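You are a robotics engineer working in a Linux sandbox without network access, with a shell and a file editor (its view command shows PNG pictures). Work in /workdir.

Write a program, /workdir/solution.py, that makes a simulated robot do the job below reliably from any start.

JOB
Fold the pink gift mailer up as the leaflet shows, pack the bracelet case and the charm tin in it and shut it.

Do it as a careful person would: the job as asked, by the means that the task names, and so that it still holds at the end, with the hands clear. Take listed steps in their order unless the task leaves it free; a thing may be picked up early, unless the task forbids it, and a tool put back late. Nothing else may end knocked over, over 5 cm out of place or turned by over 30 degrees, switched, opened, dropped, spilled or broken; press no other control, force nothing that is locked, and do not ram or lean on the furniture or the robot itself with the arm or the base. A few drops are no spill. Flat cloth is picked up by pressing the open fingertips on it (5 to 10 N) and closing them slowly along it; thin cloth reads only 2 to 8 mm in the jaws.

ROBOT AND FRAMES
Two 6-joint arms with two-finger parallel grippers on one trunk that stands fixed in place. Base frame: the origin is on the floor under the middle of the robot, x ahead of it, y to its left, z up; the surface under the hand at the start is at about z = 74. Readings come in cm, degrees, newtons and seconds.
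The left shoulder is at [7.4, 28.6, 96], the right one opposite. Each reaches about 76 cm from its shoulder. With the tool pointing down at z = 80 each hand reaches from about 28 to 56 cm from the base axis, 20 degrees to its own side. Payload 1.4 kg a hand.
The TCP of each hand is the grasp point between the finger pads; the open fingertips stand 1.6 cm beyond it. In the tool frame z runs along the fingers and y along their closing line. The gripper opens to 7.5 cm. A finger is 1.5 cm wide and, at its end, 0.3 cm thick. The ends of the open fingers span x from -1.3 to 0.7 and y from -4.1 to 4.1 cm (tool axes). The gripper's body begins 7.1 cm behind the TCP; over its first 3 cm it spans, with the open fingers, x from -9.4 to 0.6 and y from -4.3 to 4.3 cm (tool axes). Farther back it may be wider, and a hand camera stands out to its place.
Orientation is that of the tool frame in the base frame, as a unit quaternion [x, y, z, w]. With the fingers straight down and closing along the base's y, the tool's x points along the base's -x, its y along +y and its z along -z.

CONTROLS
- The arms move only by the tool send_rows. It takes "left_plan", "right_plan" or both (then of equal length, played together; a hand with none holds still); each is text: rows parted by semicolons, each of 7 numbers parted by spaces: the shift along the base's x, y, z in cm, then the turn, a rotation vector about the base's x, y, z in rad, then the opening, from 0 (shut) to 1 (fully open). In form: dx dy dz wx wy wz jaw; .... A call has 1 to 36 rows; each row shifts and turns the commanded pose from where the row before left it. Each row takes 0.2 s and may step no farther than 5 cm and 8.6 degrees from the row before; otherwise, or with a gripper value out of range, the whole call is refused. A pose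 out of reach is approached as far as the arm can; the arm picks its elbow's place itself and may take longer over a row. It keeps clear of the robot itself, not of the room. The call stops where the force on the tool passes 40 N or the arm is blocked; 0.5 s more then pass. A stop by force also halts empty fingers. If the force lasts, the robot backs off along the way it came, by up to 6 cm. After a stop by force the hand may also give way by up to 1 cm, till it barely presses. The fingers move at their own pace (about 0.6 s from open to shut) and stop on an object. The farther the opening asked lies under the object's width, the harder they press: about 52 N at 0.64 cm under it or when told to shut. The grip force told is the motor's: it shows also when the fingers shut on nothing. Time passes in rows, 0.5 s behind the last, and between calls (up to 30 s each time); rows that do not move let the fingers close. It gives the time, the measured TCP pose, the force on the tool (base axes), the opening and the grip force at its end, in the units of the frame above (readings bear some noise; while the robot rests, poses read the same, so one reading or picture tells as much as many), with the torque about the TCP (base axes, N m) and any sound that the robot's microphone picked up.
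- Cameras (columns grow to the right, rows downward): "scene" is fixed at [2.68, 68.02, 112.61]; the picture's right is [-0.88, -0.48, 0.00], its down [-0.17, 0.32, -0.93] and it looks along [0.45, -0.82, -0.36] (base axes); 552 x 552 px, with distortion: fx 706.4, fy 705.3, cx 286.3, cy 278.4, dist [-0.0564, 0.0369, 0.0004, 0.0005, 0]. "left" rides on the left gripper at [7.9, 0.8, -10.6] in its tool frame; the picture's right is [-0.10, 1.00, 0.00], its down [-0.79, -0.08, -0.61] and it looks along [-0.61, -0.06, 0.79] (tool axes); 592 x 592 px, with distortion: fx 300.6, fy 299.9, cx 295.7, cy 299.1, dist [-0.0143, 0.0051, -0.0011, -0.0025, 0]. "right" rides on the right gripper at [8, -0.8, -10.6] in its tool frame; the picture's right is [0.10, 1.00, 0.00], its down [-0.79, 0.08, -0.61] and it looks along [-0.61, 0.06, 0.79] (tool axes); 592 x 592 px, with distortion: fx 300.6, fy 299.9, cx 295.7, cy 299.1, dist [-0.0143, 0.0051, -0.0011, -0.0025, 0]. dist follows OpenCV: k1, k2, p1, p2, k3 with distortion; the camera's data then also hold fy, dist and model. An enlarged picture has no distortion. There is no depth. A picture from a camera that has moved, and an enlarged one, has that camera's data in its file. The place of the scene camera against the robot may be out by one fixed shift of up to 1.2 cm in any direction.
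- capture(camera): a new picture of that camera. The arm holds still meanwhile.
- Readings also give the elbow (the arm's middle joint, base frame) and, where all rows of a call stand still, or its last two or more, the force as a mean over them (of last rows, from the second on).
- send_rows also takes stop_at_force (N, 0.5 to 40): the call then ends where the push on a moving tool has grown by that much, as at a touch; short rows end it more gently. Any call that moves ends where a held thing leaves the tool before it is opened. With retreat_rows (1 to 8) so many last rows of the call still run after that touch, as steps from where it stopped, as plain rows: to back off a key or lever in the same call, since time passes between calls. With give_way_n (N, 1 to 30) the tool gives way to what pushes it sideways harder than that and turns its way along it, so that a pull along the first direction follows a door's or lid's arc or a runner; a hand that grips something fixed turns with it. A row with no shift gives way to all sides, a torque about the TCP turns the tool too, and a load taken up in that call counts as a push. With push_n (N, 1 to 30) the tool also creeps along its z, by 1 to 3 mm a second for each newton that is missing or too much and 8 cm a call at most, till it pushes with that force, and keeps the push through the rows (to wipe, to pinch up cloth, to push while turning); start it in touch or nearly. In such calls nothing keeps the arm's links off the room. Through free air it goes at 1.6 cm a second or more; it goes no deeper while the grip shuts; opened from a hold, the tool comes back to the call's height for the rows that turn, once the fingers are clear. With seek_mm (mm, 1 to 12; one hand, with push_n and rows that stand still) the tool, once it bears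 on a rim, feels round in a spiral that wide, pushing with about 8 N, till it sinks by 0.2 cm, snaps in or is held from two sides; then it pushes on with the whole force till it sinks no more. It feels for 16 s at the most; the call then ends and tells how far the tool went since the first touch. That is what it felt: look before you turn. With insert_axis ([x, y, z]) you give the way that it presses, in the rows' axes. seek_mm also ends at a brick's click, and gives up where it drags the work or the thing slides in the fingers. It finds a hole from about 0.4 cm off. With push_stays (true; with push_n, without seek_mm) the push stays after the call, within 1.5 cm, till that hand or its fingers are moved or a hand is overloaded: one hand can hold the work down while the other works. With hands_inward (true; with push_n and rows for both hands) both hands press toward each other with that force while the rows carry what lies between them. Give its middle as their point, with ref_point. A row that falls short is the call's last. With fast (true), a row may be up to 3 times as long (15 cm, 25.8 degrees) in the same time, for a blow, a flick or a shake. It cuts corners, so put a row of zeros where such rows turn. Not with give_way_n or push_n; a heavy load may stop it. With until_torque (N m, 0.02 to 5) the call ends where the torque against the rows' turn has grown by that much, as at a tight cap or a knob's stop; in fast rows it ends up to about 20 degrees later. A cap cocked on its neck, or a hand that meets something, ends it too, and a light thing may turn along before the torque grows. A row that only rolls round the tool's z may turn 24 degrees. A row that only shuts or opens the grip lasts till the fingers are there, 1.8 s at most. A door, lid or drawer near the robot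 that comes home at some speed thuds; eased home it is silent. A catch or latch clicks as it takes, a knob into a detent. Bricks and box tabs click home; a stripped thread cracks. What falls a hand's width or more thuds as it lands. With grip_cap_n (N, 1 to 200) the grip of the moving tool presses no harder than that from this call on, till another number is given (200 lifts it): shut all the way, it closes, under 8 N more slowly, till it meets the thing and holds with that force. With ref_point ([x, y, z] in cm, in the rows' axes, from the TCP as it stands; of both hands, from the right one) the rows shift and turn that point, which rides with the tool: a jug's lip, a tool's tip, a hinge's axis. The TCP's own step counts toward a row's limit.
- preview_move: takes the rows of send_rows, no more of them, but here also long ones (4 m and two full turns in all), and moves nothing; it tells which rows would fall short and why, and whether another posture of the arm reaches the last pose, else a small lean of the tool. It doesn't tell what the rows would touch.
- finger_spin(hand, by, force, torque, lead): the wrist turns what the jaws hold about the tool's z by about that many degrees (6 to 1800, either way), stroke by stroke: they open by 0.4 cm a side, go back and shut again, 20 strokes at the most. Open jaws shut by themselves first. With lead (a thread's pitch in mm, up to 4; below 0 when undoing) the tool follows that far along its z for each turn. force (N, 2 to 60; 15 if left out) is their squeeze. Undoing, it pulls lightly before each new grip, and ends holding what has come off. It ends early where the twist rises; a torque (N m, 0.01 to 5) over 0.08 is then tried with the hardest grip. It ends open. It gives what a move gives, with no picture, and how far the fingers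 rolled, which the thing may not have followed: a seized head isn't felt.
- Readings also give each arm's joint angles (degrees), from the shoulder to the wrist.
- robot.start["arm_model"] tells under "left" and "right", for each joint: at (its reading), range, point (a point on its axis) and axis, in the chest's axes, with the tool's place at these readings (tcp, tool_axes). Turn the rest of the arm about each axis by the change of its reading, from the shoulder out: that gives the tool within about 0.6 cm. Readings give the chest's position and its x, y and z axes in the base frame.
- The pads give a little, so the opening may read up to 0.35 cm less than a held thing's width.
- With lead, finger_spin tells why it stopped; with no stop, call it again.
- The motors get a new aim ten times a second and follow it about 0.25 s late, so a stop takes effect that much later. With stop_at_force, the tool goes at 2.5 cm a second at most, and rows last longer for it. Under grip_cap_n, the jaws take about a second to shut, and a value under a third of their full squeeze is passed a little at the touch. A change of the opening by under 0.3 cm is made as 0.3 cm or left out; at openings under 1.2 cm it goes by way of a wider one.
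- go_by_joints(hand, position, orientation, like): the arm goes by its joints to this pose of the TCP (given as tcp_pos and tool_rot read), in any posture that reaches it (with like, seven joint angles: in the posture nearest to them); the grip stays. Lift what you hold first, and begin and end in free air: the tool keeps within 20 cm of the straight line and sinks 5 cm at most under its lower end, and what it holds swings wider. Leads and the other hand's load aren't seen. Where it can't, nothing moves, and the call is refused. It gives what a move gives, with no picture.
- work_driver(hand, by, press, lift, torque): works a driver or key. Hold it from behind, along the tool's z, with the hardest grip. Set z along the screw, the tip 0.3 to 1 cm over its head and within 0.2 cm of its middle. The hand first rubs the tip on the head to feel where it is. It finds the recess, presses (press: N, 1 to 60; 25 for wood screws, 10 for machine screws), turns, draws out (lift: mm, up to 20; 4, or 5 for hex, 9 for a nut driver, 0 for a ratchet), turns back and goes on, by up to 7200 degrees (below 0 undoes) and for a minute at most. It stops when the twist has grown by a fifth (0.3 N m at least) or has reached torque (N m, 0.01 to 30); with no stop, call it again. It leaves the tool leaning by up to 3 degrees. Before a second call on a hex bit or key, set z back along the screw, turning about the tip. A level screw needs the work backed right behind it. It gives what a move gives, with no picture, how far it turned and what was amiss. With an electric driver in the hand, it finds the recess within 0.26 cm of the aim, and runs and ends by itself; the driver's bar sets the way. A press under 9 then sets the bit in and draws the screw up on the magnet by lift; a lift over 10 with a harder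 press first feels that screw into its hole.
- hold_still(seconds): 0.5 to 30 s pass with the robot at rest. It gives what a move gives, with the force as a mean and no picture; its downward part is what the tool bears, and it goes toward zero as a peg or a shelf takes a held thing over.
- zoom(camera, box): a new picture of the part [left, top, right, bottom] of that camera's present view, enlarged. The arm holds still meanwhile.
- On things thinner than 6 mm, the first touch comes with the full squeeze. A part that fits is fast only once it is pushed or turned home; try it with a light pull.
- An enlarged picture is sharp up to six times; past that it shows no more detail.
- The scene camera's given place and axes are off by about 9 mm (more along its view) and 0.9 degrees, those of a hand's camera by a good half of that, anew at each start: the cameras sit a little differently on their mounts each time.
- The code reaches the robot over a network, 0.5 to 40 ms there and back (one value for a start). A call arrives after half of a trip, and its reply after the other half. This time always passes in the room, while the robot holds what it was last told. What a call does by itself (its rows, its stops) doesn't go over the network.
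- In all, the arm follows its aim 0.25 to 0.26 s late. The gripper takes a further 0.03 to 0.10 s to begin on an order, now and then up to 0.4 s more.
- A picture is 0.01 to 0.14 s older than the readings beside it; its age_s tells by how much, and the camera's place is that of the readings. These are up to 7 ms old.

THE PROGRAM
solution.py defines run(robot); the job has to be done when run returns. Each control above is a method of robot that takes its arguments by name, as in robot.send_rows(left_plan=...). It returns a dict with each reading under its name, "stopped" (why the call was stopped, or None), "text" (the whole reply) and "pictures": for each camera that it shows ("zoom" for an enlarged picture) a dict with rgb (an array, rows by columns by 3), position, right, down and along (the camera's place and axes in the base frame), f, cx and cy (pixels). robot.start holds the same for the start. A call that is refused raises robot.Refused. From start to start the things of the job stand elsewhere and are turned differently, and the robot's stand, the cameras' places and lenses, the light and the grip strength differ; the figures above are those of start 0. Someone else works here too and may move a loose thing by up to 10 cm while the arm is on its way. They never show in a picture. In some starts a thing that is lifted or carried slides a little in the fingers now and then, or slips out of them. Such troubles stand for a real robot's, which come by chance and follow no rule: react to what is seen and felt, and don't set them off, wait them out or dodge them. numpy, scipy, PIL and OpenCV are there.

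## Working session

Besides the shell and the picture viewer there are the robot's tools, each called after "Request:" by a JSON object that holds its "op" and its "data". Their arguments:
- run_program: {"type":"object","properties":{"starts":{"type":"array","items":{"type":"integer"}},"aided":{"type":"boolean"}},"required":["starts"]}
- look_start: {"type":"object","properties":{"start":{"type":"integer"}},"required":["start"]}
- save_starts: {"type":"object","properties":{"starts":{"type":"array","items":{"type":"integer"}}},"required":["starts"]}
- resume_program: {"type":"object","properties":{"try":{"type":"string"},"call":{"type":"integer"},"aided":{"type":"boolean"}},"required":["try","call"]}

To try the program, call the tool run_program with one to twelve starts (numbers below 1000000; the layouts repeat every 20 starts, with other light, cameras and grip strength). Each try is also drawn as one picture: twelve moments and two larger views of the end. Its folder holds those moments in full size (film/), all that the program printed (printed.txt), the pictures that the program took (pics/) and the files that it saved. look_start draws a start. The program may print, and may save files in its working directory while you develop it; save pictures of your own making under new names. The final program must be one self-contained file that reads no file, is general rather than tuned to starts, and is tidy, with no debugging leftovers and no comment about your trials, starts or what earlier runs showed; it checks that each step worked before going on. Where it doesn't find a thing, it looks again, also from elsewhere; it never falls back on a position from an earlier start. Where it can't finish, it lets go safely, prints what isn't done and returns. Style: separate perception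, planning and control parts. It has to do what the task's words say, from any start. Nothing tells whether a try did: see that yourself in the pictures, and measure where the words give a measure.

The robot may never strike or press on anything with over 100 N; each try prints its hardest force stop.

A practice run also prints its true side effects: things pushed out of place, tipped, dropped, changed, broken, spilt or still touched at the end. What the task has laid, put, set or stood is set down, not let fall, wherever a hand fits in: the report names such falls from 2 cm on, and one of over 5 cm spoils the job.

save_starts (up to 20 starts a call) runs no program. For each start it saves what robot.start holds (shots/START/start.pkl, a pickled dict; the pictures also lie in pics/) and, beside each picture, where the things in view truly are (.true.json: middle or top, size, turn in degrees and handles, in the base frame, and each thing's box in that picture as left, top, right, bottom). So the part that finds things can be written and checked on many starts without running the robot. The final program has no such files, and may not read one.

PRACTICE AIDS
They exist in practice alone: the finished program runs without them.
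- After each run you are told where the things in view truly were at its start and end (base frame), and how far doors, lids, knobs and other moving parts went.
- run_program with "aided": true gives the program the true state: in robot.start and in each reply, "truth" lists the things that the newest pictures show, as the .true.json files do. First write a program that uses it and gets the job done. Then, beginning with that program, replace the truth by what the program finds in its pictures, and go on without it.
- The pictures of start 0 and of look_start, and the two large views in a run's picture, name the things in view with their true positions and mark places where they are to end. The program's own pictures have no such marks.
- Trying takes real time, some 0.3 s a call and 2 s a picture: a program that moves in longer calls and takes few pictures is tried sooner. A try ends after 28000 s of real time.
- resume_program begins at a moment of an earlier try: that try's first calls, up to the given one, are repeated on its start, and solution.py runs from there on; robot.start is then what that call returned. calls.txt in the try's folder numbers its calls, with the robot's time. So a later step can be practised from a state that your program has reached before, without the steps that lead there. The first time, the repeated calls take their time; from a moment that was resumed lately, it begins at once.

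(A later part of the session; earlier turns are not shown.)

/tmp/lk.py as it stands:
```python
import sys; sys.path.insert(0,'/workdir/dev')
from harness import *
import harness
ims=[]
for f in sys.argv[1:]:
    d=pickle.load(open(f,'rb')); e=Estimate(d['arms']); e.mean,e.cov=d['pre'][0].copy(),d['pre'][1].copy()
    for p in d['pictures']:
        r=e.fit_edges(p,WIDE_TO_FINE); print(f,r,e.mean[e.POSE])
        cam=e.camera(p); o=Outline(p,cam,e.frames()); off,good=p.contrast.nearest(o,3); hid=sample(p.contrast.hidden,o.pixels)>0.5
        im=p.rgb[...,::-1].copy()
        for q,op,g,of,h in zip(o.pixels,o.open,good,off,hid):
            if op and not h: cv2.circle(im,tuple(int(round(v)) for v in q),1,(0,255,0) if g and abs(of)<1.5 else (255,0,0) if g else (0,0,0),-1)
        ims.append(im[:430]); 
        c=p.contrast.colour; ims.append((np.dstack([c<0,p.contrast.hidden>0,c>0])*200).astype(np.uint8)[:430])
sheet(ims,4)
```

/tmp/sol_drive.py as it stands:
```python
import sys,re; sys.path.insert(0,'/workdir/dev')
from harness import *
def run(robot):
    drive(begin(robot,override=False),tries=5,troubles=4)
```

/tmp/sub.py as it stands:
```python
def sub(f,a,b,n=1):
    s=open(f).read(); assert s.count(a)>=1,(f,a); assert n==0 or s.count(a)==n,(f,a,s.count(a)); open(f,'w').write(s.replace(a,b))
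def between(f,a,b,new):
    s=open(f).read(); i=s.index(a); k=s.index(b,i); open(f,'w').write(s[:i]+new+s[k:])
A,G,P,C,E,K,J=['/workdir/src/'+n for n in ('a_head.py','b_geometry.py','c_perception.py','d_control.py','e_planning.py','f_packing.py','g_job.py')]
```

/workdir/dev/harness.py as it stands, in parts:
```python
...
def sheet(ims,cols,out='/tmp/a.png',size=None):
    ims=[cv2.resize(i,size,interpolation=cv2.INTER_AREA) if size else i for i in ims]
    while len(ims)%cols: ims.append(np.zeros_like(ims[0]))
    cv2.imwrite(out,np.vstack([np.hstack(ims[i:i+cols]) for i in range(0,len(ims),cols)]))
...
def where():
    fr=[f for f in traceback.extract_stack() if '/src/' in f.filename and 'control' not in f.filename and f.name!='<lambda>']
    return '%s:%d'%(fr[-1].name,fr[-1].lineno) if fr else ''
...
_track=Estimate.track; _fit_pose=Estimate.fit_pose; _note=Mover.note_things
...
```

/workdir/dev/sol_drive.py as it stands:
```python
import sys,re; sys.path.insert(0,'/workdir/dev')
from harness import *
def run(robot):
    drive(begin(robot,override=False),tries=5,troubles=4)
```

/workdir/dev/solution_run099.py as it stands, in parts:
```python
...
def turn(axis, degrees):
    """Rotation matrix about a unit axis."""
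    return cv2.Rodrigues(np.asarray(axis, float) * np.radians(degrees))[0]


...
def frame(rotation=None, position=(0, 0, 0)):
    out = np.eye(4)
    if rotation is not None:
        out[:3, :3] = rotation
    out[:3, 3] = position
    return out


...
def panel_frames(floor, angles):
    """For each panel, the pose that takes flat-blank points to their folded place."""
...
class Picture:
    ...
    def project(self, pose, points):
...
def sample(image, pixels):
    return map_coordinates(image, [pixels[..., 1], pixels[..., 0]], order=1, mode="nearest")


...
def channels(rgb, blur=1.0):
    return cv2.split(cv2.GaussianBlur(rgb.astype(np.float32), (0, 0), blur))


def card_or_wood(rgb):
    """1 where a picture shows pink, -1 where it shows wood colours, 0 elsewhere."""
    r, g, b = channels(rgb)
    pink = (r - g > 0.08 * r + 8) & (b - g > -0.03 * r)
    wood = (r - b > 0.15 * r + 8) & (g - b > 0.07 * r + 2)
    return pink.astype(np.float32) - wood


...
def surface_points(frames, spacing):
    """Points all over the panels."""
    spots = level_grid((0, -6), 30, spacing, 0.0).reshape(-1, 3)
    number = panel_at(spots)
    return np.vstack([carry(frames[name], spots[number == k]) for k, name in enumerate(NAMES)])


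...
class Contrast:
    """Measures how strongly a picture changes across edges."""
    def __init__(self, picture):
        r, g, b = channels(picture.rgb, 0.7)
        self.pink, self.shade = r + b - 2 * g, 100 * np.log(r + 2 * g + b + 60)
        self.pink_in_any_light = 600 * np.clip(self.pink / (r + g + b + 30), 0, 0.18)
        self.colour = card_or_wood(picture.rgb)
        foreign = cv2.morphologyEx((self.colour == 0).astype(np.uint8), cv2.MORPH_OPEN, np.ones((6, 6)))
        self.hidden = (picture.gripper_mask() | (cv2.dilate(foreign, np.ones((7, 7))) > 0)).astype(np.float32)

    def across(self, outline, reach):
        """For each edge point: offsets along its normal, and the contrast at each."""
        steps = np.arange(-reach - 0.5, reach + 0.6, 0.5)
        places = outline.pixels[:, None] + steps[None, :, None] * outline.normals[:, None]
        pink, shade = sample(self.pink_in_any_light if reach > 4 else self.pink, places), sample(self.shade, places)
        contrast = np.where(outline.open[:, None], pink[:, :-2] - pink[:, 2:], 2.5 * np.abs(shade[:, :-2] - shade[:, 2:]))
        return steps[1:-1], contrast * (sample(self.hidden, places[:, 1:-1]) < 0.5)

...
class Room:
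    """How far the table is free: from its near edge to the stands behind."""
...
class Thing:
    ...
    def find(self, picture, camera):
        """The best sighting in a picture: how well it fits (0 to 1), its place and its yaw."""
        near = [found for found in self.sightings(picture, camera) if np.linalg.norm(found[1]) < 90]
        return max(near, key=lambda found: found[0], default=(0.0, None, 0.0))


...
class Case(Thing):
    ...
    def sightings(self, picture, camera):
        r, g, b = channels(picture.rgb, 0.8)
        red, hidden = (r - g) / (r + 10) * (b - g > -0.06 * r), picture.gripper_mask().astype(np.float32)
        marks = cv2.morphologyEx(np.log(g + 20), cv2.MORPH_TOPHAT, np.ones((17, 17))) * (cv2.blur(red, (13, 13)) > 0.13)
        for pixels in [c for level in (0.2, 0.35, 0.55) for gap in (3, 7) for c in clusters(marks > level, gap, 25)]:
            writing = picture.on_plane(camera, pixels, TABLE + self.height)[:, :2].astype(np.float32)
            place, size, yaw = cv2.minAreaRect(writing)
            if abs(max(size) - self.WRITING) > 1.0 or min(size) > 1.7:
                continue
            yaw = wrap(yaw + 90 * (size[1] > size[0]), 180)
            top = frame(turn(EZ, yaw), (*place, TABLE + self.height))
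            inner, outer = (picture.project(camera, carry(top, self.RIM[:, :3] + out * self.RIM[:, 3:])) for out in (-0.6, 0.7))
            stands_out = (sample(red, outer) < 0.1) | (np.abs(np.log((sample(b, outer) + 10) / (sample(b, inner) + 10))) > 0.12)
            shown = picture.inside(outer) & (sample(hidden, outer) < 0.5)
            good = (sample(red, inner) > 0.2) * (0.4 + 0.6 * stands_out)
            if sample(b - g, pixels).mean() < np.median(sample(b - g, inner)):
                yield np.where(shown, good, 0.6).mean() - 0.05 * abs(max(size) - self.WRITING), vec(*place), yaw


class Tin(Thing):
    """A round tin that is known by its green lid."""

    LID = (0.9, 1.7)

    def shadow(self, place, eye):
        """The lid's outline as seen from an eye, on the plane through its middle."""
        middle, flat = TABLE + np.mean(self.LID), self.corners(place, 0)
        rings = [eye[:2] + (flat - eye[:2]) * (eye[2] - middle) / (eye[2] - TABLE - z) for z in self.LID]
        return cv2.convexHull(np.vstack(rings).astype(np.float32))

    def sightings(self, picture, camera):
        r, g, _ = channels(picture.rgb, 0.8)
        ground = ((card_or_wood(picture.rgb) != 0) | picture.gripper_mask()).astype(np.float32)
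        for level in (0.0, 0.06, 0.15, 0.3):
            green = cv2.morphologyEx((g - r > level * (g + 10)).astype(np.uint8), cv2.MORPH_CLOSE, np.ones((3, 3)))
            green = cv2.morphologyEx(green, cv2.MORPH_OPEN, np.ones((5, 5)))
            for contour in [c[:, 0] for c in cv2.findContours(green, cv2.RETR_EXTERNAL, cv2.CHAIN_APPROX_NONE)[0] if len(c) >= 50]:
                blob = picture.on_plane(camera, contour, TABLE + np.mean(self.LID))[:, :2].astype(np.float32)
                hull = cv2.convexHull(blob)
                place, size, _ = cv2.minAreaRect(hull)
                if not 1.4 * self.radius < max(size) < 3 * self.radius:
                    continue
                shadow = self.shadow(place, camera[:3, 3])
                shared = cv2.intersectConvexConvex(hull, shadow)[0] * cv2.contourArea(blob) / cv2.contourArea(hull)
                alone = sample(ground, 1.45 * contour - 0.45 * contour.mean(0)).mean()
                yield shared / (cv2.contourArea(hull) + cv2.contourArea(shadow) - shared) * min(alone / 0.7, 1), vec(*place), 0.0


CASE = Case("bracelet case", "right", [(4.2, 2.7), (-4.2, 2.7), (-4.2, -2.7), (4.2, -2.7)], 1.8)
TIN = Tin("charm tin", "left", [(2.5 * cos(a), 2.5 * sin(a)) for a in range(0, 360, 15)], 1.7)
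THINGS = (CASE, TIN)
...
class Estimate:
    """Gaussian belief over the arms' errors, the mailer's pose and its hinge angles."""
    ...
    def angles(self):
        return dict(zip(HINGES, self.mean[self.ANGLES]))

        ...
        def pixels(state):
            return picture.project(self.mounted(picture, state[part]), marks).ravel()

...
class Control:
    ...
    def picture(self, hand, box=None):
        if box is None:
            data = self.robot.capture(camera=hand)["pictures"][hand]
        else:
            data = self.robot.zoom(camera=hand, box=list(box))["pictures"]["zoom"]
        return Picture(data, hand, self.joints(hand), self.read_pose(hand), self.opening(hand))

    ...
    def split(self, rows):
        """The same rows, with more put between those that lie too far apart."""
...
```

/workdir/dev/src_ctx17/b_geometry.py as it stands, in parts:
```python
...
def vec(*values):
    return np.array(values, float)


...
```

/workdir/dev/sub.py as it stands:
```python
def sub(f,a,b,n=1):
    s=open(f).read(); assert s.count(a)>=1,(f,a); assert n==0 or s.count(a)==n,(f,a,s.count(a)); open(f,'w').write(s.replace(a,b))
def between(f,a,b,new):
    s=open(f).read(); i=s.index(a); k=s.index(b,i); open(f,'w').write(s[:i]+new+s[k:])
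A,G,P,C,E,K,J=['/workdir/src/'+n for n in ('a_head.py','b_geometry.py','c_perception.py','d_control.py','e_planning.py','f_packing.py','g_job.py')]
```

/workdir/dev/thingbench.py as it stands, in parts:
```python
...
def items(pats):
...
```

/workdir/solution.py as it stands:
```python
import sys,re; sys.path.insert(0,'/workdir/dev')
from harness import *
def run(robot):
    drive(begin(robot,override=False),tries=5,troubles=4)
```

```bash
cd /workdir; cat > dev/tough.py <<'E'
"""Replay a spread of saved looks under harsher cameras: python3 dev/tough.py kind[,kind] [patch.py]"""
import os; os.environ['OMP_NUM_THREADS']=os.environ['OPENBLAS_NUM_THREADS']='1'
import sys; sys.path.insert(0,'/workdir/dev')
from harness import *
import harness, multiprocessing as mp
cv2.setNumThreads(1)
if len(sys.argv)>2: exec(open(sys.argv[2]).read(),harness.__dict__)
KINDS={'same':(1,1,1,0,0),'warm':(1.45,1.35,1.22,0,0),'cool':(1.25,1.35,1.48,0,0),'dark':(0.55,0.5,0.45,0,3),'soft':(1.2,1.2,1.15,1.0,4),'green':(1.25,1.35,1.25,0,0)}
def spoil(rgb,kind):
    *g,blur,noise=KINDS[kind]
    if kind=='same': return rgb
    x=(rgb/255.0)**2.2*g; x=255*np.clip(x,0,1)**(1/2.2)
    if blur: x=cv2.GaussianBlur(x,(0,0),blur)
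    return np.clip(x+noise*np.random.default_rng(0).normal(size=x.shape),0,255).astype(np.uint8)
RATIO=[]
_fe=Estimate.fit_edges
def fe(e,p,reaches,wanted=None):
    r=_fe(e,p,reaches,wanted)
    if len(reaches)>5: RATIO.append(r)
    return r
Estimate.fit_edges=fe
def one(a):
    f,kind=a; d=pickle.load(open(f,'rb')); T=d['T']
    for p in d['pictures']: p.rgb=spoil(p.rgb,kind)
    e=Estimate(d['arms']); e.mean,e.cov=d['pre'][0].copy(),d['pre'][1].copy(); RATIO.clear()
    ok=harness._track(e,d['pictures'],d['changed']); r=sum(RATIO[:2]); m=T['pink gift mailer']
    return f,ok,r[0]/max(r[1],1),[(h,T[h]['now'],e.angles[h]-T[h]['now']) for h in d['changed'] if h in T and h in d['fresh']],e.mean[e.POSE]-np.r_[m['centre'][:2],m['yaw']%360-180]
def files():
    out=[]
    for k,d in enumerate(sorted(glob.glob('runs/09[18]_*')+glob.glob('runs/100_*')+glob.glob('runs/085_*')+['runs/075_start124','runs/077_start146'])):
        fs=[f for f in sorted(glob.glob(d+'/look_*.pkl')) if (x:=pickle.load(open(f,'rb'))) and len(x['pictures'])==2 and 'pink gift mailer' in x['T'] and not ('back' in x['changed'] and x['changed']['back'][1]>50)]
        out+=fs if d[-3:] in ('311','124') else fs[k%5::5]
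    return out
if __name__=='__main__':
    if not os.path.exists('/tmp/tough.txt'): open('/tmp/tough.txt','w').write(' '.join(files()))
    F=open('/tmp/tough.txt').read().split()
    for kind in sys.argv[1].split(','):
        R=mp.Pool(2).map(one,[(f,kind) for f in F],4); E=np.array([x for r in R if r[1] for _,_,x in r[3]])
        print(kind,len(R),'failed',Counter(r[0][14:17] for r in R if not r[1]).most_common(),'ratio',np.percentile([r[2] for r in R],[0,3,10,50]).round(2),'hinge',np.percentile(np.abs(E),[50,90,98,100]).round(1),'bias %.2f'%np.median(E),'pose',np.percentile(np.abs([r[4] for r in R if r[1]]),90,0).round(2),flush=True)
E
time python3 dev/tough.py same,warm
```

```text
same 203 failed [('311', 10), ('152', 1)] ratio [0.2  0.4  0.66 0.92] hinge [  1.    3.3   5.  189.2] bias 0.50 pose [0.95 0.61 0.71]
warm 203 failed [('311', 13), ('217', 2), ('152', 1), ('201', 1), ('210', 1)] ratio [0.07 0.41 0.56 0.86] hinge [  1.1   3.7   5.9 191.3] bias 0.78 pose [0.95 0.62 0.72]
real	2m25.109s
user	4m28.972s
sys	0m3.781s
```

```bash
cd /workdir; cat > /tmp/pA.py <<'E'
_i=Contrast.__init__
def _n(self,picture):
    _i(self,picture); r,g,b=channels(picture.rgb,0.7)
    self.pink_in_any_light=200*np.clip(self.pink/(np.maximum(r-np.minimum(g,b),0)+20),0.05,0.55)
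Contrast.__init__=_n
E
cat /tmp/pA.py - > /tmp/pB.py <<'E'
def _across(self, outline, reach):
    steps = np.arange(-reach - 0.5, reach + 0.6, 0.5)
    places = outline.pixels[:, None] + steps[None, :, None] * outline.normals[:, None]
    pink, hue, shade = (sample(i, places) for i in (self.pink, self.pink_in_any_light, self.shade))
    d=hue[:, :-2] - hue[:, 2:]
    if reach<=4: d=np.maximum(pink[:, :-2] - pink[:, 2:], 0.5*d)
    contrast = np.where(outline.open[:, None], d, 2.5 * np.abs(shade[:, :-2] - shade[:, 2:]))
    return steps[1:-1], contrast * (sample(self.hidden, places[:, 1:-1]) < 0.5)
Contrast.across=_across
E
python3 dev/tough.py same,warm /tmp/pA.py; python3 dev/tough.py same,warm /tmp/pB.py
```

```text
same 203 failed [('311', 10)] ratio [0.24 0.42 0.71 0.93] hinge [  1.    3.4   5.7 189.2] bias 0.47 pose [0.94 0.61 0.74]
warm 203 failed [('311', 8), ('201', 1), ('217', 1)] ratio [0.1  0.45 0.59 0.86] hinge [  1.2   3.8   6.2 190.1] bias 0.77 pose [0.97 0.61 0.75]
same 203 failed [] ratio [0.59 0.72 0.79 0.94] hinge [  1.    3.5   6.3 189.8] bias 0.45 pose [0.93 0.61 0.7 ]
warm 203 failed [('311', 6)] ratio [0.19 0.51 0.71 0.9 ] hinge [  1.2   3.3   7.  190.3] bias 0.64 pose [0.99 0.62 0.74]
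```

```bash
cd /workdir; sed -i 's/^ims=\[\]/exec(open("\/tmp\/pB.py").read(),harness.__dict__); ims=[]/; s/ims.append((np.dstack.*/ims.append(cv2.cvtColor((2*p.contrast.pink_in_any_light).astype(np.uint8),8)[:430])/; s/sheet(ims,4)/sheet(ims,2)/' /tmp/lk.py; python3 /tmp/lk.py runs/100_start311/look_398.pkl; python3 - <<'E'
import sys; sys.path.insert(0,'/workdir/dev')
from harness import *
d=pickle.load(open('runs/100_start311/look_398.pkl','rb')); p=d['pictures'][1]
print(p.rgb[256:272,70].T); print(p.rgb[120,560:580].T)
E
```

```text
runs/100_start311/look_398.pkl [151. 179.] [37.82 11.07 -0.79]
runs/100_start311/look_398.pkl [ 93. 156.] [38.04 11.03 -0.67]
[[255 255 255 255 239 247 253 253 252 252 253 250 254 255 254 255]
 [222 220 218 212 172 166 166 163 162 163 164 163 169 173 173 179]
 [215 212 201 177 116  95  87  82  76  77  80  80  83  87  88  91]]
[[248 249 250 255 255 255 251 254 255 255 255 255 255 250 250 255 251 249 250 253]
 [160 159 163 171 172 175 171 172 175 176 176 180 176 170 169 172 167 170 173 174]
 [ 81  80  83  88  90  90  84  85  89  91  91  95  91  84  84  86  85  87  87  88]]
```

View /tmp/a.png

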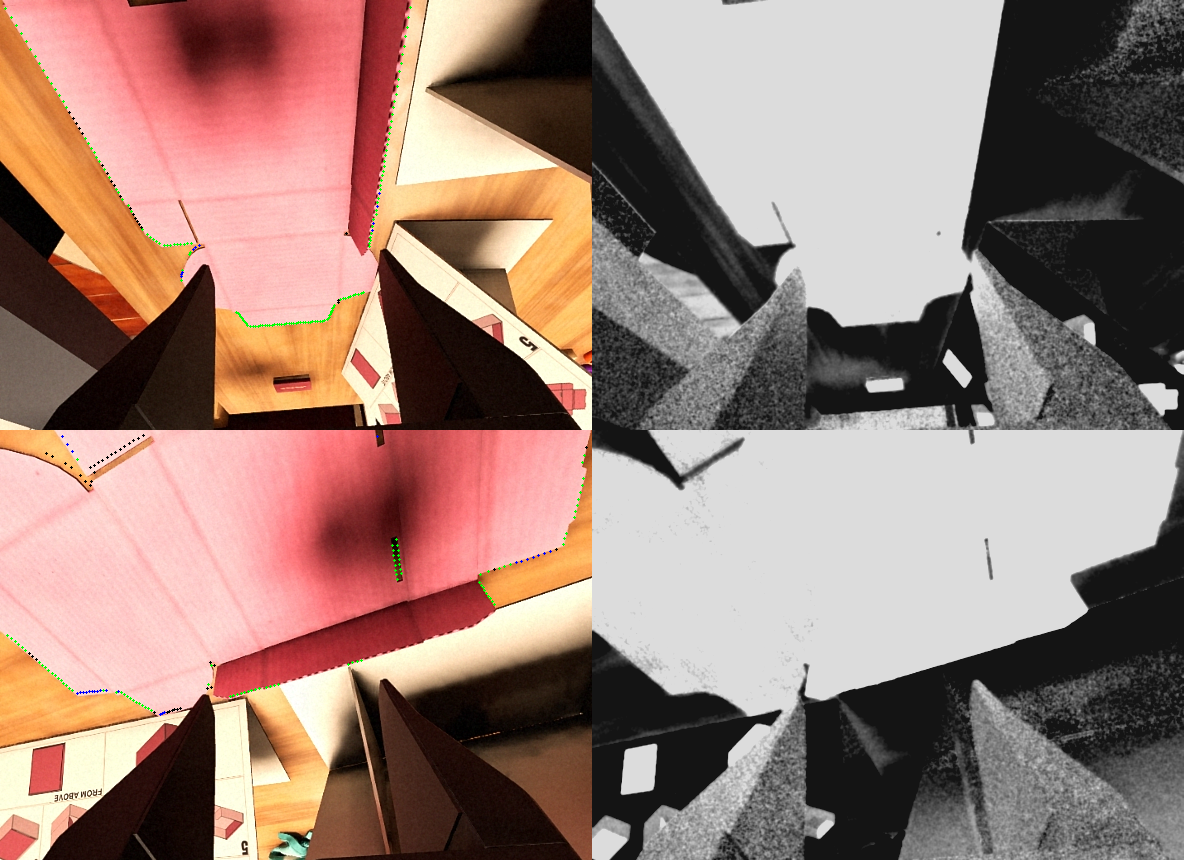

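```bash
cd /workdir; python3 dev/tough.py cool,dark,soft > /tmp/old.txt; python3 - <<'E'
import sys; sys.path.insert(0,'dev')
from sub import *
sub(P,'''    wood = (r - b > 0.15''','''    washed_out = (r > 245) & (r + b - 2 * g > 12) & (g - b < 14)
    wood = (r - b > 0.15''')
sub(P,"return pink.astype(np.float32) - wood","return (pink | washed_out).astype(np.float32) - wood")
sub(P,"self.pink_in_any_light = 600 * np.clip(self.pink / (r + g + b + 30), 0, 0.18)","self.hue = 200 * np.clip(self.pink / (np.maximum(r - np.minimum(g, b), 0) + 20), 0.05, 0.55)")
between(P,"        pink, shade = sample(self.pink_in_any_light","        return steps[1:-1], contrast *",'''        pink, hue, shade = (values[:, :-2] - values[:, 2:]
                            for values in (sample(image, places) for image in (self.pink, self.hue, self.shade)))
        contrast = np.where(outline.open[:, None], hue if reach > 4 else np.maximum(pink, 0.5 * hue), 2.5 * np.abs(shade))
''')
E
cat /tmp/old.txt; echo; python3 dev/tough.py same,warm,cool
```

```text
cool 203 failed [('311', 8), ('152', 1), ('210', 1)] ratio [0.07 0.41 0.69 0.92] hinge [  1.    3.5   6.8 190.2] bias 0.46 pose [0.95 0.61 0.71]
dark 203 failed [('311', 9), ('214', 3), ('217', 2), ('152', 1), ('210', 1)] ratio [0.05 0.36 0.58 0.83] hinge [  1.    3.7   8.3 188.7] bias 0.49 pose [0.92 0.6  0.71]
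soft 203 failed [('311', 13), ('152', 1), ('210', 1), ('217', 1)] ratio [0.11 0.31 0.56 0.85] hinge [  1.2   3.8   6.4 189.2] bias 0.68 pose [0.94 0.61 0.7 ]

same 203 failed [] ratio [0.59 0.72 0.8  0.94] hinge [  1.    3.5   6.3 189.8] bias 0.47 pose [0.93 0.61 0.71]
warm 203 failed [('311', 8)] ratio [0.23 0.5  0.68 0.9 ] hinge [  1.2   3.5   6.3 191.2] bias 0.71 pose [0.96 0.63 0.73]
cool 203 failed [] ratio [0.59 0.7  0.78 0.94] hinge [  1.    3.4   7.  191.5] bias 0.53 pose [0.94 0.6  0.73]
```

```bash
cd /workdir; python3 dev/tough.py dark,soft,green
```

```text
dark 203 failed [('311', 4), ('210', 1)] ratio [0.14 0.58 0.71 0.91] hinge [  0.9   3.5   6.4 189. ] bias 0.43 pose [0.94 0.6  0.75]
soft 203 failed [('311', 9), ('152', 1)] ratio [0.27 0.46 0.67 0.89] hinge [  1.2   3.9   6.4 189.3] bias 0.59 pose [0.94 0.61 0.72]
green 203 failed [('311', 4)] ratio [0.25 0.55 0.7  0.93] hinge [  1.1   3.3   5.7 189.7] bias 0.61 pose [0.95 0.62 0.75]
```

```bash
cd /workdir; cat > dev/tough2.py <<'E'
import sys; sys.argv=sys.argv[:2]; sys.path.insert(0,'/workdir/dev')
from tough import *
def thing(a):
    f,kind=a; d=pickle.load(open(f,'rb')); out=[]
    for p,_ in d['views']: p.rgb=spoil(p.rgb,kind)
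    for th in THINGS:
        if th.name in d['names'] and th.name in d['T']:
            t=d['T'][th.name]; fit,place,yaw=max((th.find(*v) for v in d['views']),key=lambda x:x[0])
            out.append((f[14:17]+f[-8:-4],th.name[:5],len(d['views'])>2,fit,np.linalg.norm(place-t['centre'][:2]) if fit>0.78 else -1))
    return out
def shut(a):
    f,kind=a; d=pickle.load(open(f,'rb'))
    for p in d['pictures']: p.rgb=spoil(p.rgb,kind)
    e=Estimate(d['arms']); e.mean,e.cov=d['pre'][0].copy(),d['pre'][1].copy()
    return f[14:17]+f[-8:-4],harness._shows(e,d['pictures'],d['angles']),all(abs(d['T'][h]['now']-v)<12 for h,v in d['angles'].items() if h in d['T'])
def room(a):
    f,kind=a; d=pickle.load(open(f,'rb')); T=d['T']; m=T['pink gift mailer']
    for p,_ in d['views']: p.rgb=spoil(p.rgb,kind)
    card=surface_points(panel_frames(frame(turn(EZ,m['yaw']-180),m['centre']),dict.fromkeys(HINGES,0)),1.0)
    r=Room(d['views'],card,[(vec(*T[t.name]['centre'][:2]),t.radius) for t in THINGS if t.name in T]); s=int(f[14:17])%20
    return f[14:17],r.edge-EDGES[s],r.stands[np.abs(r.y-15)<15].min()-EDGES[s],r.stands[np.abs(r.y+20)<15].min()-EDGES[s]
if __name__=='__main__':
    D=glob.glob('runs/09[18]_*')+glob.glob('runs/100_*')+glob.glob('runs/085_*')
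    TH=[f for d in D for f in sorted(glob.glob(d+'/thing_*.pkl'))]; SV=[sorted(glob.glob(d+'/thing_*.pkl'))[0] for d in D]; SH_=[f for d in D for f in sorted(glob.glob(d+'/shut_*.pkl'))]
    for kind in sys.argv[1].split(','):
        P=mp.Pool(2); print('==',kind)
        R=sum(P.map(thing,[(f,kind) for f in TH],2),[])
        print('things',len(R),'missed close',[(r[0],r[1],round(float(r[3]),2)) for r in R if r[4]<0 and not r[2]],'missed survey',sum(r[4]<0 and r[2] for r in R),'wrong',[(r[0],r[1],round(float(r[3]),2),round(float(r[4]))) for r in R if r[4]>3])
        R=P.map(shut,[(f,kind) for f in SH_],2); print('shows',len(R),[r for r in R if r[1]!=r[2]])
        R=P.map(room,[(f,kind) for f in SV]); print('room edge',np.percentile([r[1] for r in R],[0,50,100]),'stands',np.percentile([r[2] for r in R],[0,10,50,100]),np.percentile([r[3] for r in R],[0,10,50,100]),flush=True)
E
time python3 dev/tough2.py same,warm,cool,dark,soft,green
```

```text
== same
things 327 missed close [('2101036', 'brace', 0.53), ('2101038', 'brace', 0.59), ('2101062', 'brace', 0.29), ('2101064', 'brace', 0.49)] missed survey 9 wrong []
shows 65 [('2111061', False, True), ('2111065', False, True), ('2111088', False, True), ('2111112', False, True), ('2111130', False, True), ('2111149', False, True), ('2111167', False, True), ('2111185', False, True)]
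room edge [-1.75  0.    2.75] stands [31.5  33.23 34.75 37.  ] [29.75 31.57 35.   38.75]
== warm
things 327 missed close [('214_184', 'charm', 0.46), ('214_201', 'charm', 0.45), ('214_800', 'charm', 0.55), ('220_061', 'charm', 0.72), ('220_063', 'charm', 0.74), ('220_206', 'charm', 0.62), ('220_222', 'charm', 0.78), ('2101036', 'brace', 0.48), ('2101038', 'brace', 0.59), ('2101062', 'brace', 0.55), ('2101064', 'brace', 0.52), ('311_052', 'charm', 0.47), ('311_067', 'charm', 0.48), ('152_717', 'charm', 0.77)] missed survey 9 wrong []
shows 65 [('2111061', False, True), ('2111065', False, True), ('2111088', False, True), ('2111112', False, True), ('2111130', False, True), ('2111149', False, True), ('2111167', False, True), ('2111185', False, True), ('312_703', False, True)]
room edge [-1.75  0.    2.75] stands [31.   33.23 34.75 37.25] [29.75 31.62 34.62 39.  ]
== cool
things 327 missed close [('214_184', 'charm', 0.68), ('214_201', 'charm', 0.68), ('214_800', 'charm', 0.78), ('2101036', 'brace', 0.56), ('2101038', 'brace', 0.59), ('2101062', 'brace', 0.55), ('2101064', 'brace', 0.52), ('311_052', 'charm', 0.56), ('311_067', 'charm', 0.62)] missed survey 7 wrong [('152_023', 'charm', 0.79, 22)]
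shows 65 [('2111061', False, True), ('2111065', False, True), ('2111088', False, True), ('2111112', False, True), ('2111130', False, True), ('2111149', False, True), ('2111167', False, True), ('2111185', False, True), ('320_948', False, True)]
room edge [-1.75  0.    2.75] stands [31.   33.08 34.75 37.  ] [28.25 29.75 34.62 38.75]
== dark
things 327 missed close [('214_184', 'charm', 0.62), ('214_201', 'charm', 0.65), ('214_800', 'charm', 0.72), ('2101036', 'brace', 0.5), ('2101038', 'brace', 0.3), ('2101062', 'brace', 0.27), ('2101064', 'brace', 0.0), ('311_052', 'charm', 0.53), ('311_067', 'charm', 0.6)] missed survey 9 wrong []
shows 65 [('2111065', False, True), ('2111088', False, True), ('2111130', False, True), ('2111149', False, True), ('2111167', False, True), ('312_703', False, True), ('153_960', False, True)]
room edge [-1.75  0.    2.75] stands [31.5  33.25 34.75 37.25] [29.75 31.57 35.   39.  ]
== soft
things 327 missed close [('2101036', 'brace', 0.51), ('2101038', 'brace', 0.23), ('2101062', 'brace', 0.21), ('2101064', 'brace', 0.0), ('311_052', 'charm', 0.74), ('311_067', 'charm', 0.75)] missed survey 9 wrong []
shows 65 [('2111061', False, True), ('2111065', False, True), ('2111088', False, True), ('2111112', False, True), ('2111130', False, True), ('2111149', False, True), ('2111167', False, True), ('2111185', False, True)]
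room edge [-1.75  0.    2.75] stands [31.   33.   34.75 37.  ] [29.75 31.57 34.62 38.75]
== green
things 327 missed close [('214_184', 'charm', 0.68), ('214_201', 'charm', 0.68), ('214_800', 'charm', 0.78), ('2101036', 'brace', 0.54), ('2101038', 'brace', 0.5), ('2101062', 'brace', 0.55), ('2101064', 'brace', 0.52), ('311_052', 'charm', 0.56), ('311_067', 'charm', 0.62)] missed survey 8 wrong [('152_023', 'charm', 0.79, 22)]
shows 65 [('2111061', False, True), ('2111065', False, True), ('2111088', False, True), ('2111112', False, True), ('2111130', False, True), ('2111149', False, True), ('2111167', False, True), ('2111185', False, True)]
room edge [-1.75  0.    2.75] stands [31.   33.23 34.75 37.  ] [29.75 31.57 34.62 39.  ]
real	3m22.793s
user	5m50.333s
sys	0m42.233s
```

```bash
cd /workdir; cat > /tmp/tin.py <<'E'
import sys; A=sys.argv[1:]; sys.argv=sys.argv[:1]; sys.path.insert(0,'/workdir/dev')
from tough import *
ims=[]
for kind in ('same','warm'):
  for f in A:
    d=pickle.load(open(f,'rb')); p,cam=d['views'][0]; p.rgb=spoil(p.rgb,kind); x,y=p.project(cam,vec(*d['T']['charm tin']['centre'])).astype(int)
    ims.append(cv2.resize(p.rgb[max(y-50,0):y+50,x-50:x+50,::-1],(250,250))); print(kind,f[5:],round(float(TIN.find(p,cam)[0]),2),np.median(p.rgb[y-20:y+12,x-16:x+16].reshape(-1,3),0))
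sheet(ims,len(A))
E
python3 /tmp/tin.py runs/091_start214/thing_{184,800}.pkl runs/098_start220/thing_{061,206}.pkl runs/100_start311/thing_052.pkl runs/085_start152/thing_717.pkl
```

```text
same 091_start214/thing_184.pkl 0.95 [223. 252. 227.]
same 091_start214/thing_800.pkl 0.94 [215.  251.  222.5]
same 098_start220/thing_061.pkl 0.95 [217. 254. 234.]
same 098_start220/thing_206.pkl 0.95 [216. 255. 239.]
same 100_start311/thing_052.pkl 0.84 [234. 246. 205.]
same 085_start152/thing_717.pkl 0.94 [201. 253. 234.]
warm 091_start214/thing_184.pkl 0.46 [255. 255. 248.]
warm 091_start214/thing_800.pkl 0.55 [254.  255.  243.5]
warm 098_start220/thing_061.pkl 0.72 [255. 255. 255.]
warm 098_start220/thing_206.pkl 0.62 [255. 255. 255.]
warm 100_start311/thing_052.pkl 0.47 [255. 255. 224.]
warm 085_start152/thing_717.pkl 0.77 [237. 255. 255.]
```

View /tmp/a.png

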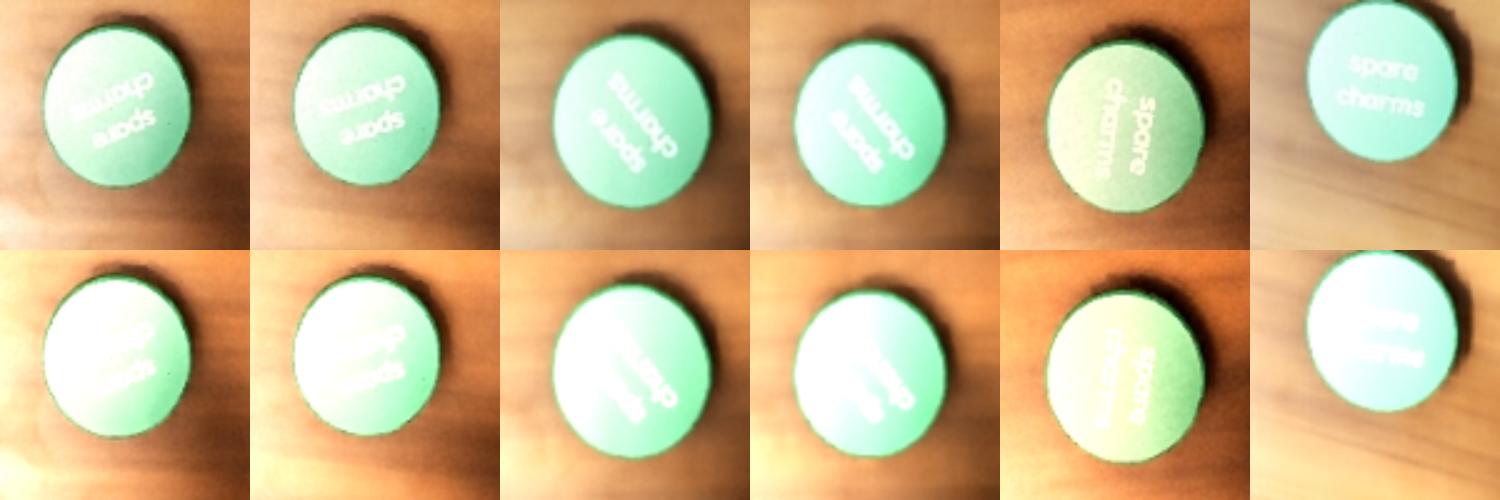

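```bash
cd /workdir; python3 - <<'E'
import sys; sys.path.insert(0,'dev')
from sub import *
sub(P,"for level in (0.0, 0.06, 0.15, 0.3):","for level in (-0.04, 0.0, 0.06, 0.15, 0.3):")
between(P,"                alone = sample(ground, 1.45","\n\nCASE = ",'''                overlap = shared / (cv2.contourArea(hull) + cv2.contourArea(shadow) - shared)
                rim, around = (share * contour + (1 - share) * contour.mean(0) for share in (0.9, 1.45))
                tinted, alone = (sample(g - r, rim) > 5).mean(), sample(ground, around).mean()
                yield overlap * min(tinted / 0.25, 1) * min(alone / 0.7, 1), vec(*place), 0.0
''')
sub(P,'"""A round tin that is known by its green lid."""','"""A round tin that is known by its green lid, part of which may glare white."""')
E
python3 /tmp/tin.py runs/091_start214/thing_{184,800}.pkl runs/098_start220/thing_{061,206}.pkl runs/100_start311/thing_052.pkl runs/085_start152/thing_717.pkl | cut -c1-42 | paste - - -; python3 dev/tough2.py same,warm,cool,dark | grep -A0 "things" | sed -E "s/\('2101[0-9]*', 'brace', [0-9.]*\),? ?//g"; python3 dev/thingbench.py -t -q 'runs/09[18]_*/thing_*.pkl' 'runs/100_*/thing_*.pkl' 'runs/085_*/thing_*.pkl' 'runs/07*/thing_*.pkl'
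```

```text
same 091_start214/thing_184.pkl 0.95 [223.	same 091_start214/thing_800.pkl 0.94 [215.	same 098_start220/thing_061.pkl 0.95 [217.
same 098_start220/thing_206.pkl 0.95 [216.	same 100_start311/thing_052.pkl 0.95 [234.	same 085_start152/thing_717.pkl 0.94 [201.
warm 091_start214/thing_184.pkl 0.95 [255.	warm 091_start214/thing_800.pkl 0.94 [254.	warm 098_start220/thing_061.pkl 0.95 [255.
warm 098_start220/thing_206.pkl 0.95 [255.	warm 100_start311/thing_052.pkl 0.95 [255.	warm 085_start152/thing_717.pkl 0.93 [237.
things 327 missed close [] missed survey 8 wrong []
--
things 327 missed close [] missed survey 9 wrong []
--
things 327 missed close [] missed survey 8 wrong []
--
things 327 missed close [] missed survey 9 wrong []
false [(0.81, '091_start211/thing_024.pkl'), (0.81, '077_start142/thing_836.pkl'), (0.79, '075_start128/thing_710.pkl'), (0.78, '085_start151/thing_025.pkl'), (0.77, '098_start220/thing_863.pkl'), (0.77, '077_start151/thing_025.pkl')]
```

```bash
cd /workdir; cat > /tmp/fp.py <<'E'
import sys; sys.path.insert(0,'/workdir/dev')
from harness import *
ims=[]
for f in sys.argv[1:]:
    d=pickle.load(open('runs/'+f,'rb')); t=d['T']['charm tin']['centre']
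    S=[(x[0],x[1],p,cam) for p,cam in d['views'] for x in TIN.sightings(p,cam) if np.linalg.norm(x[1])<90]
    good=max([s[0] for s in S if np.linalg.norm(s[1]-t[:2])<5],default=0); s=max([s for s in S if np.linalg.norm(s[1]-t[:2])>=5],key=lambda s:s[0])
    x,y=s[2].project(s[3],vec(*s[1],75.3)).astype(int); print(f,'true',round(float(good),2),'false',round(float(s[0]),2),s[1],d['names'],t)
    ims.append(cv2.resize(np.pad(s[2].rgb,((50,50),(50,50),(0,0)))[y:y+100,x:x+100,::-1],(200,200)))
sheet(ims,len(ims))
E
python3 /tmp/fp.py 091_start211/thing_024.pkl 077_start142/thing_836.pkl 075_start128/thing_710.pkl 085_start151/thing_025.pkl 098_start220/thing_863.pkl 077_start151/thing_025.pkl
```

```text
091_start211/thing_024.pkl true 0.95 false 0.81 [ 35.55 -69.34] ['bracelet case', 'charm tin'] [25.7, 30.0, 74.8]
077_start142/thing_836.pkl true 0.94 false 0.81 [ 41.7  -62.65] ['charm tin'] [35.0, 6.0, 75.1]
075_start128/thing_710.pkl true 0.95 false 0.79 [ 44.14 -62.95] ['charm tin'] [35.1, 6.4, 75.1]
085_start151/thing_025.pkl true 0.95 false 0.78 [ 35.78 -69.21] ['bracelet case', 'charm tin'] [25.7, 30.0, 74.8]
098_start220/thing_863.pkl true 0.95 false 0.77 [ 43.31 -63.48] ['charm tin'] [35.2, 6.6, 75.1]
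077_start151/thing_025.pkl true 0.95 false 0.77 [ 35.85 -69.09] ['bracelet case', 'charm tin'] [25.7, 30.0, 74.8]
```

View /tmp/a.png

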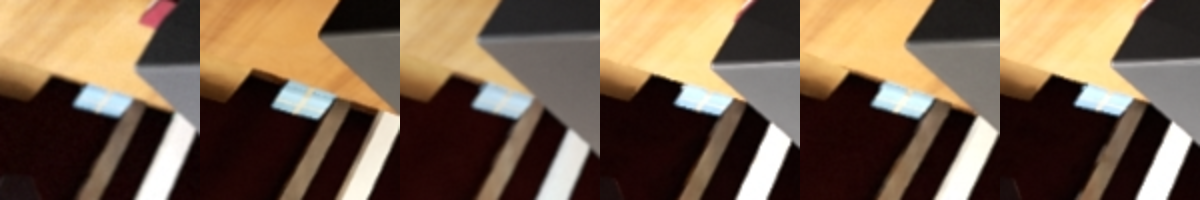

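```bash
cd /workdir; python3 - <<'E'
import sys; sys.path.insert(0,'dev')
from sub import *
sub(P,'''        r, g, _ = channels(picture.rgb, 0.8)
        ground =''','''        r, g, b = channels(picture.rgb, 0.8)
        tint = np.minimum(g - r, g - b + 15)
        ground =''')
sub(P,"(sample(g - r, rim) > 5)","(sample(tint, rim) > 5)")
E
python3 dev/tough2.py cool,warm | grep "things" | sed -E "s/\('2101[0-9]*', 'brace', [0-9.]*\),? ?//g"; python3 dev/thingbench.py -t -q 'runs/09[18]_*/thing_*.pkl' 'runs/100_*/thing_*.pkl' 'runs/085_*/thing_*.pkl' 'runs/07*/thing_*.pkl'; sed -i 's/troubles=4/troubles=8/' dev/sol_drive.py; cp dev/sol_drive.py solution.py
```

```text
things 327 missed close [] missed survey 8 wrong []
things 327 missed close [] missed survey 9 wrong []
false [(0.81, '077_start142/thing_836.pkl'), (0.79, '075_start128/thing_710.pkl'), (0.78, '085_start151/thing_025.pkl'), (0.77, '098_start220/thing_863.pkl'), (0.77, '077_start151/thing_025.pkl'), (0.77, '077_start142/thing_836.pkl')]
```

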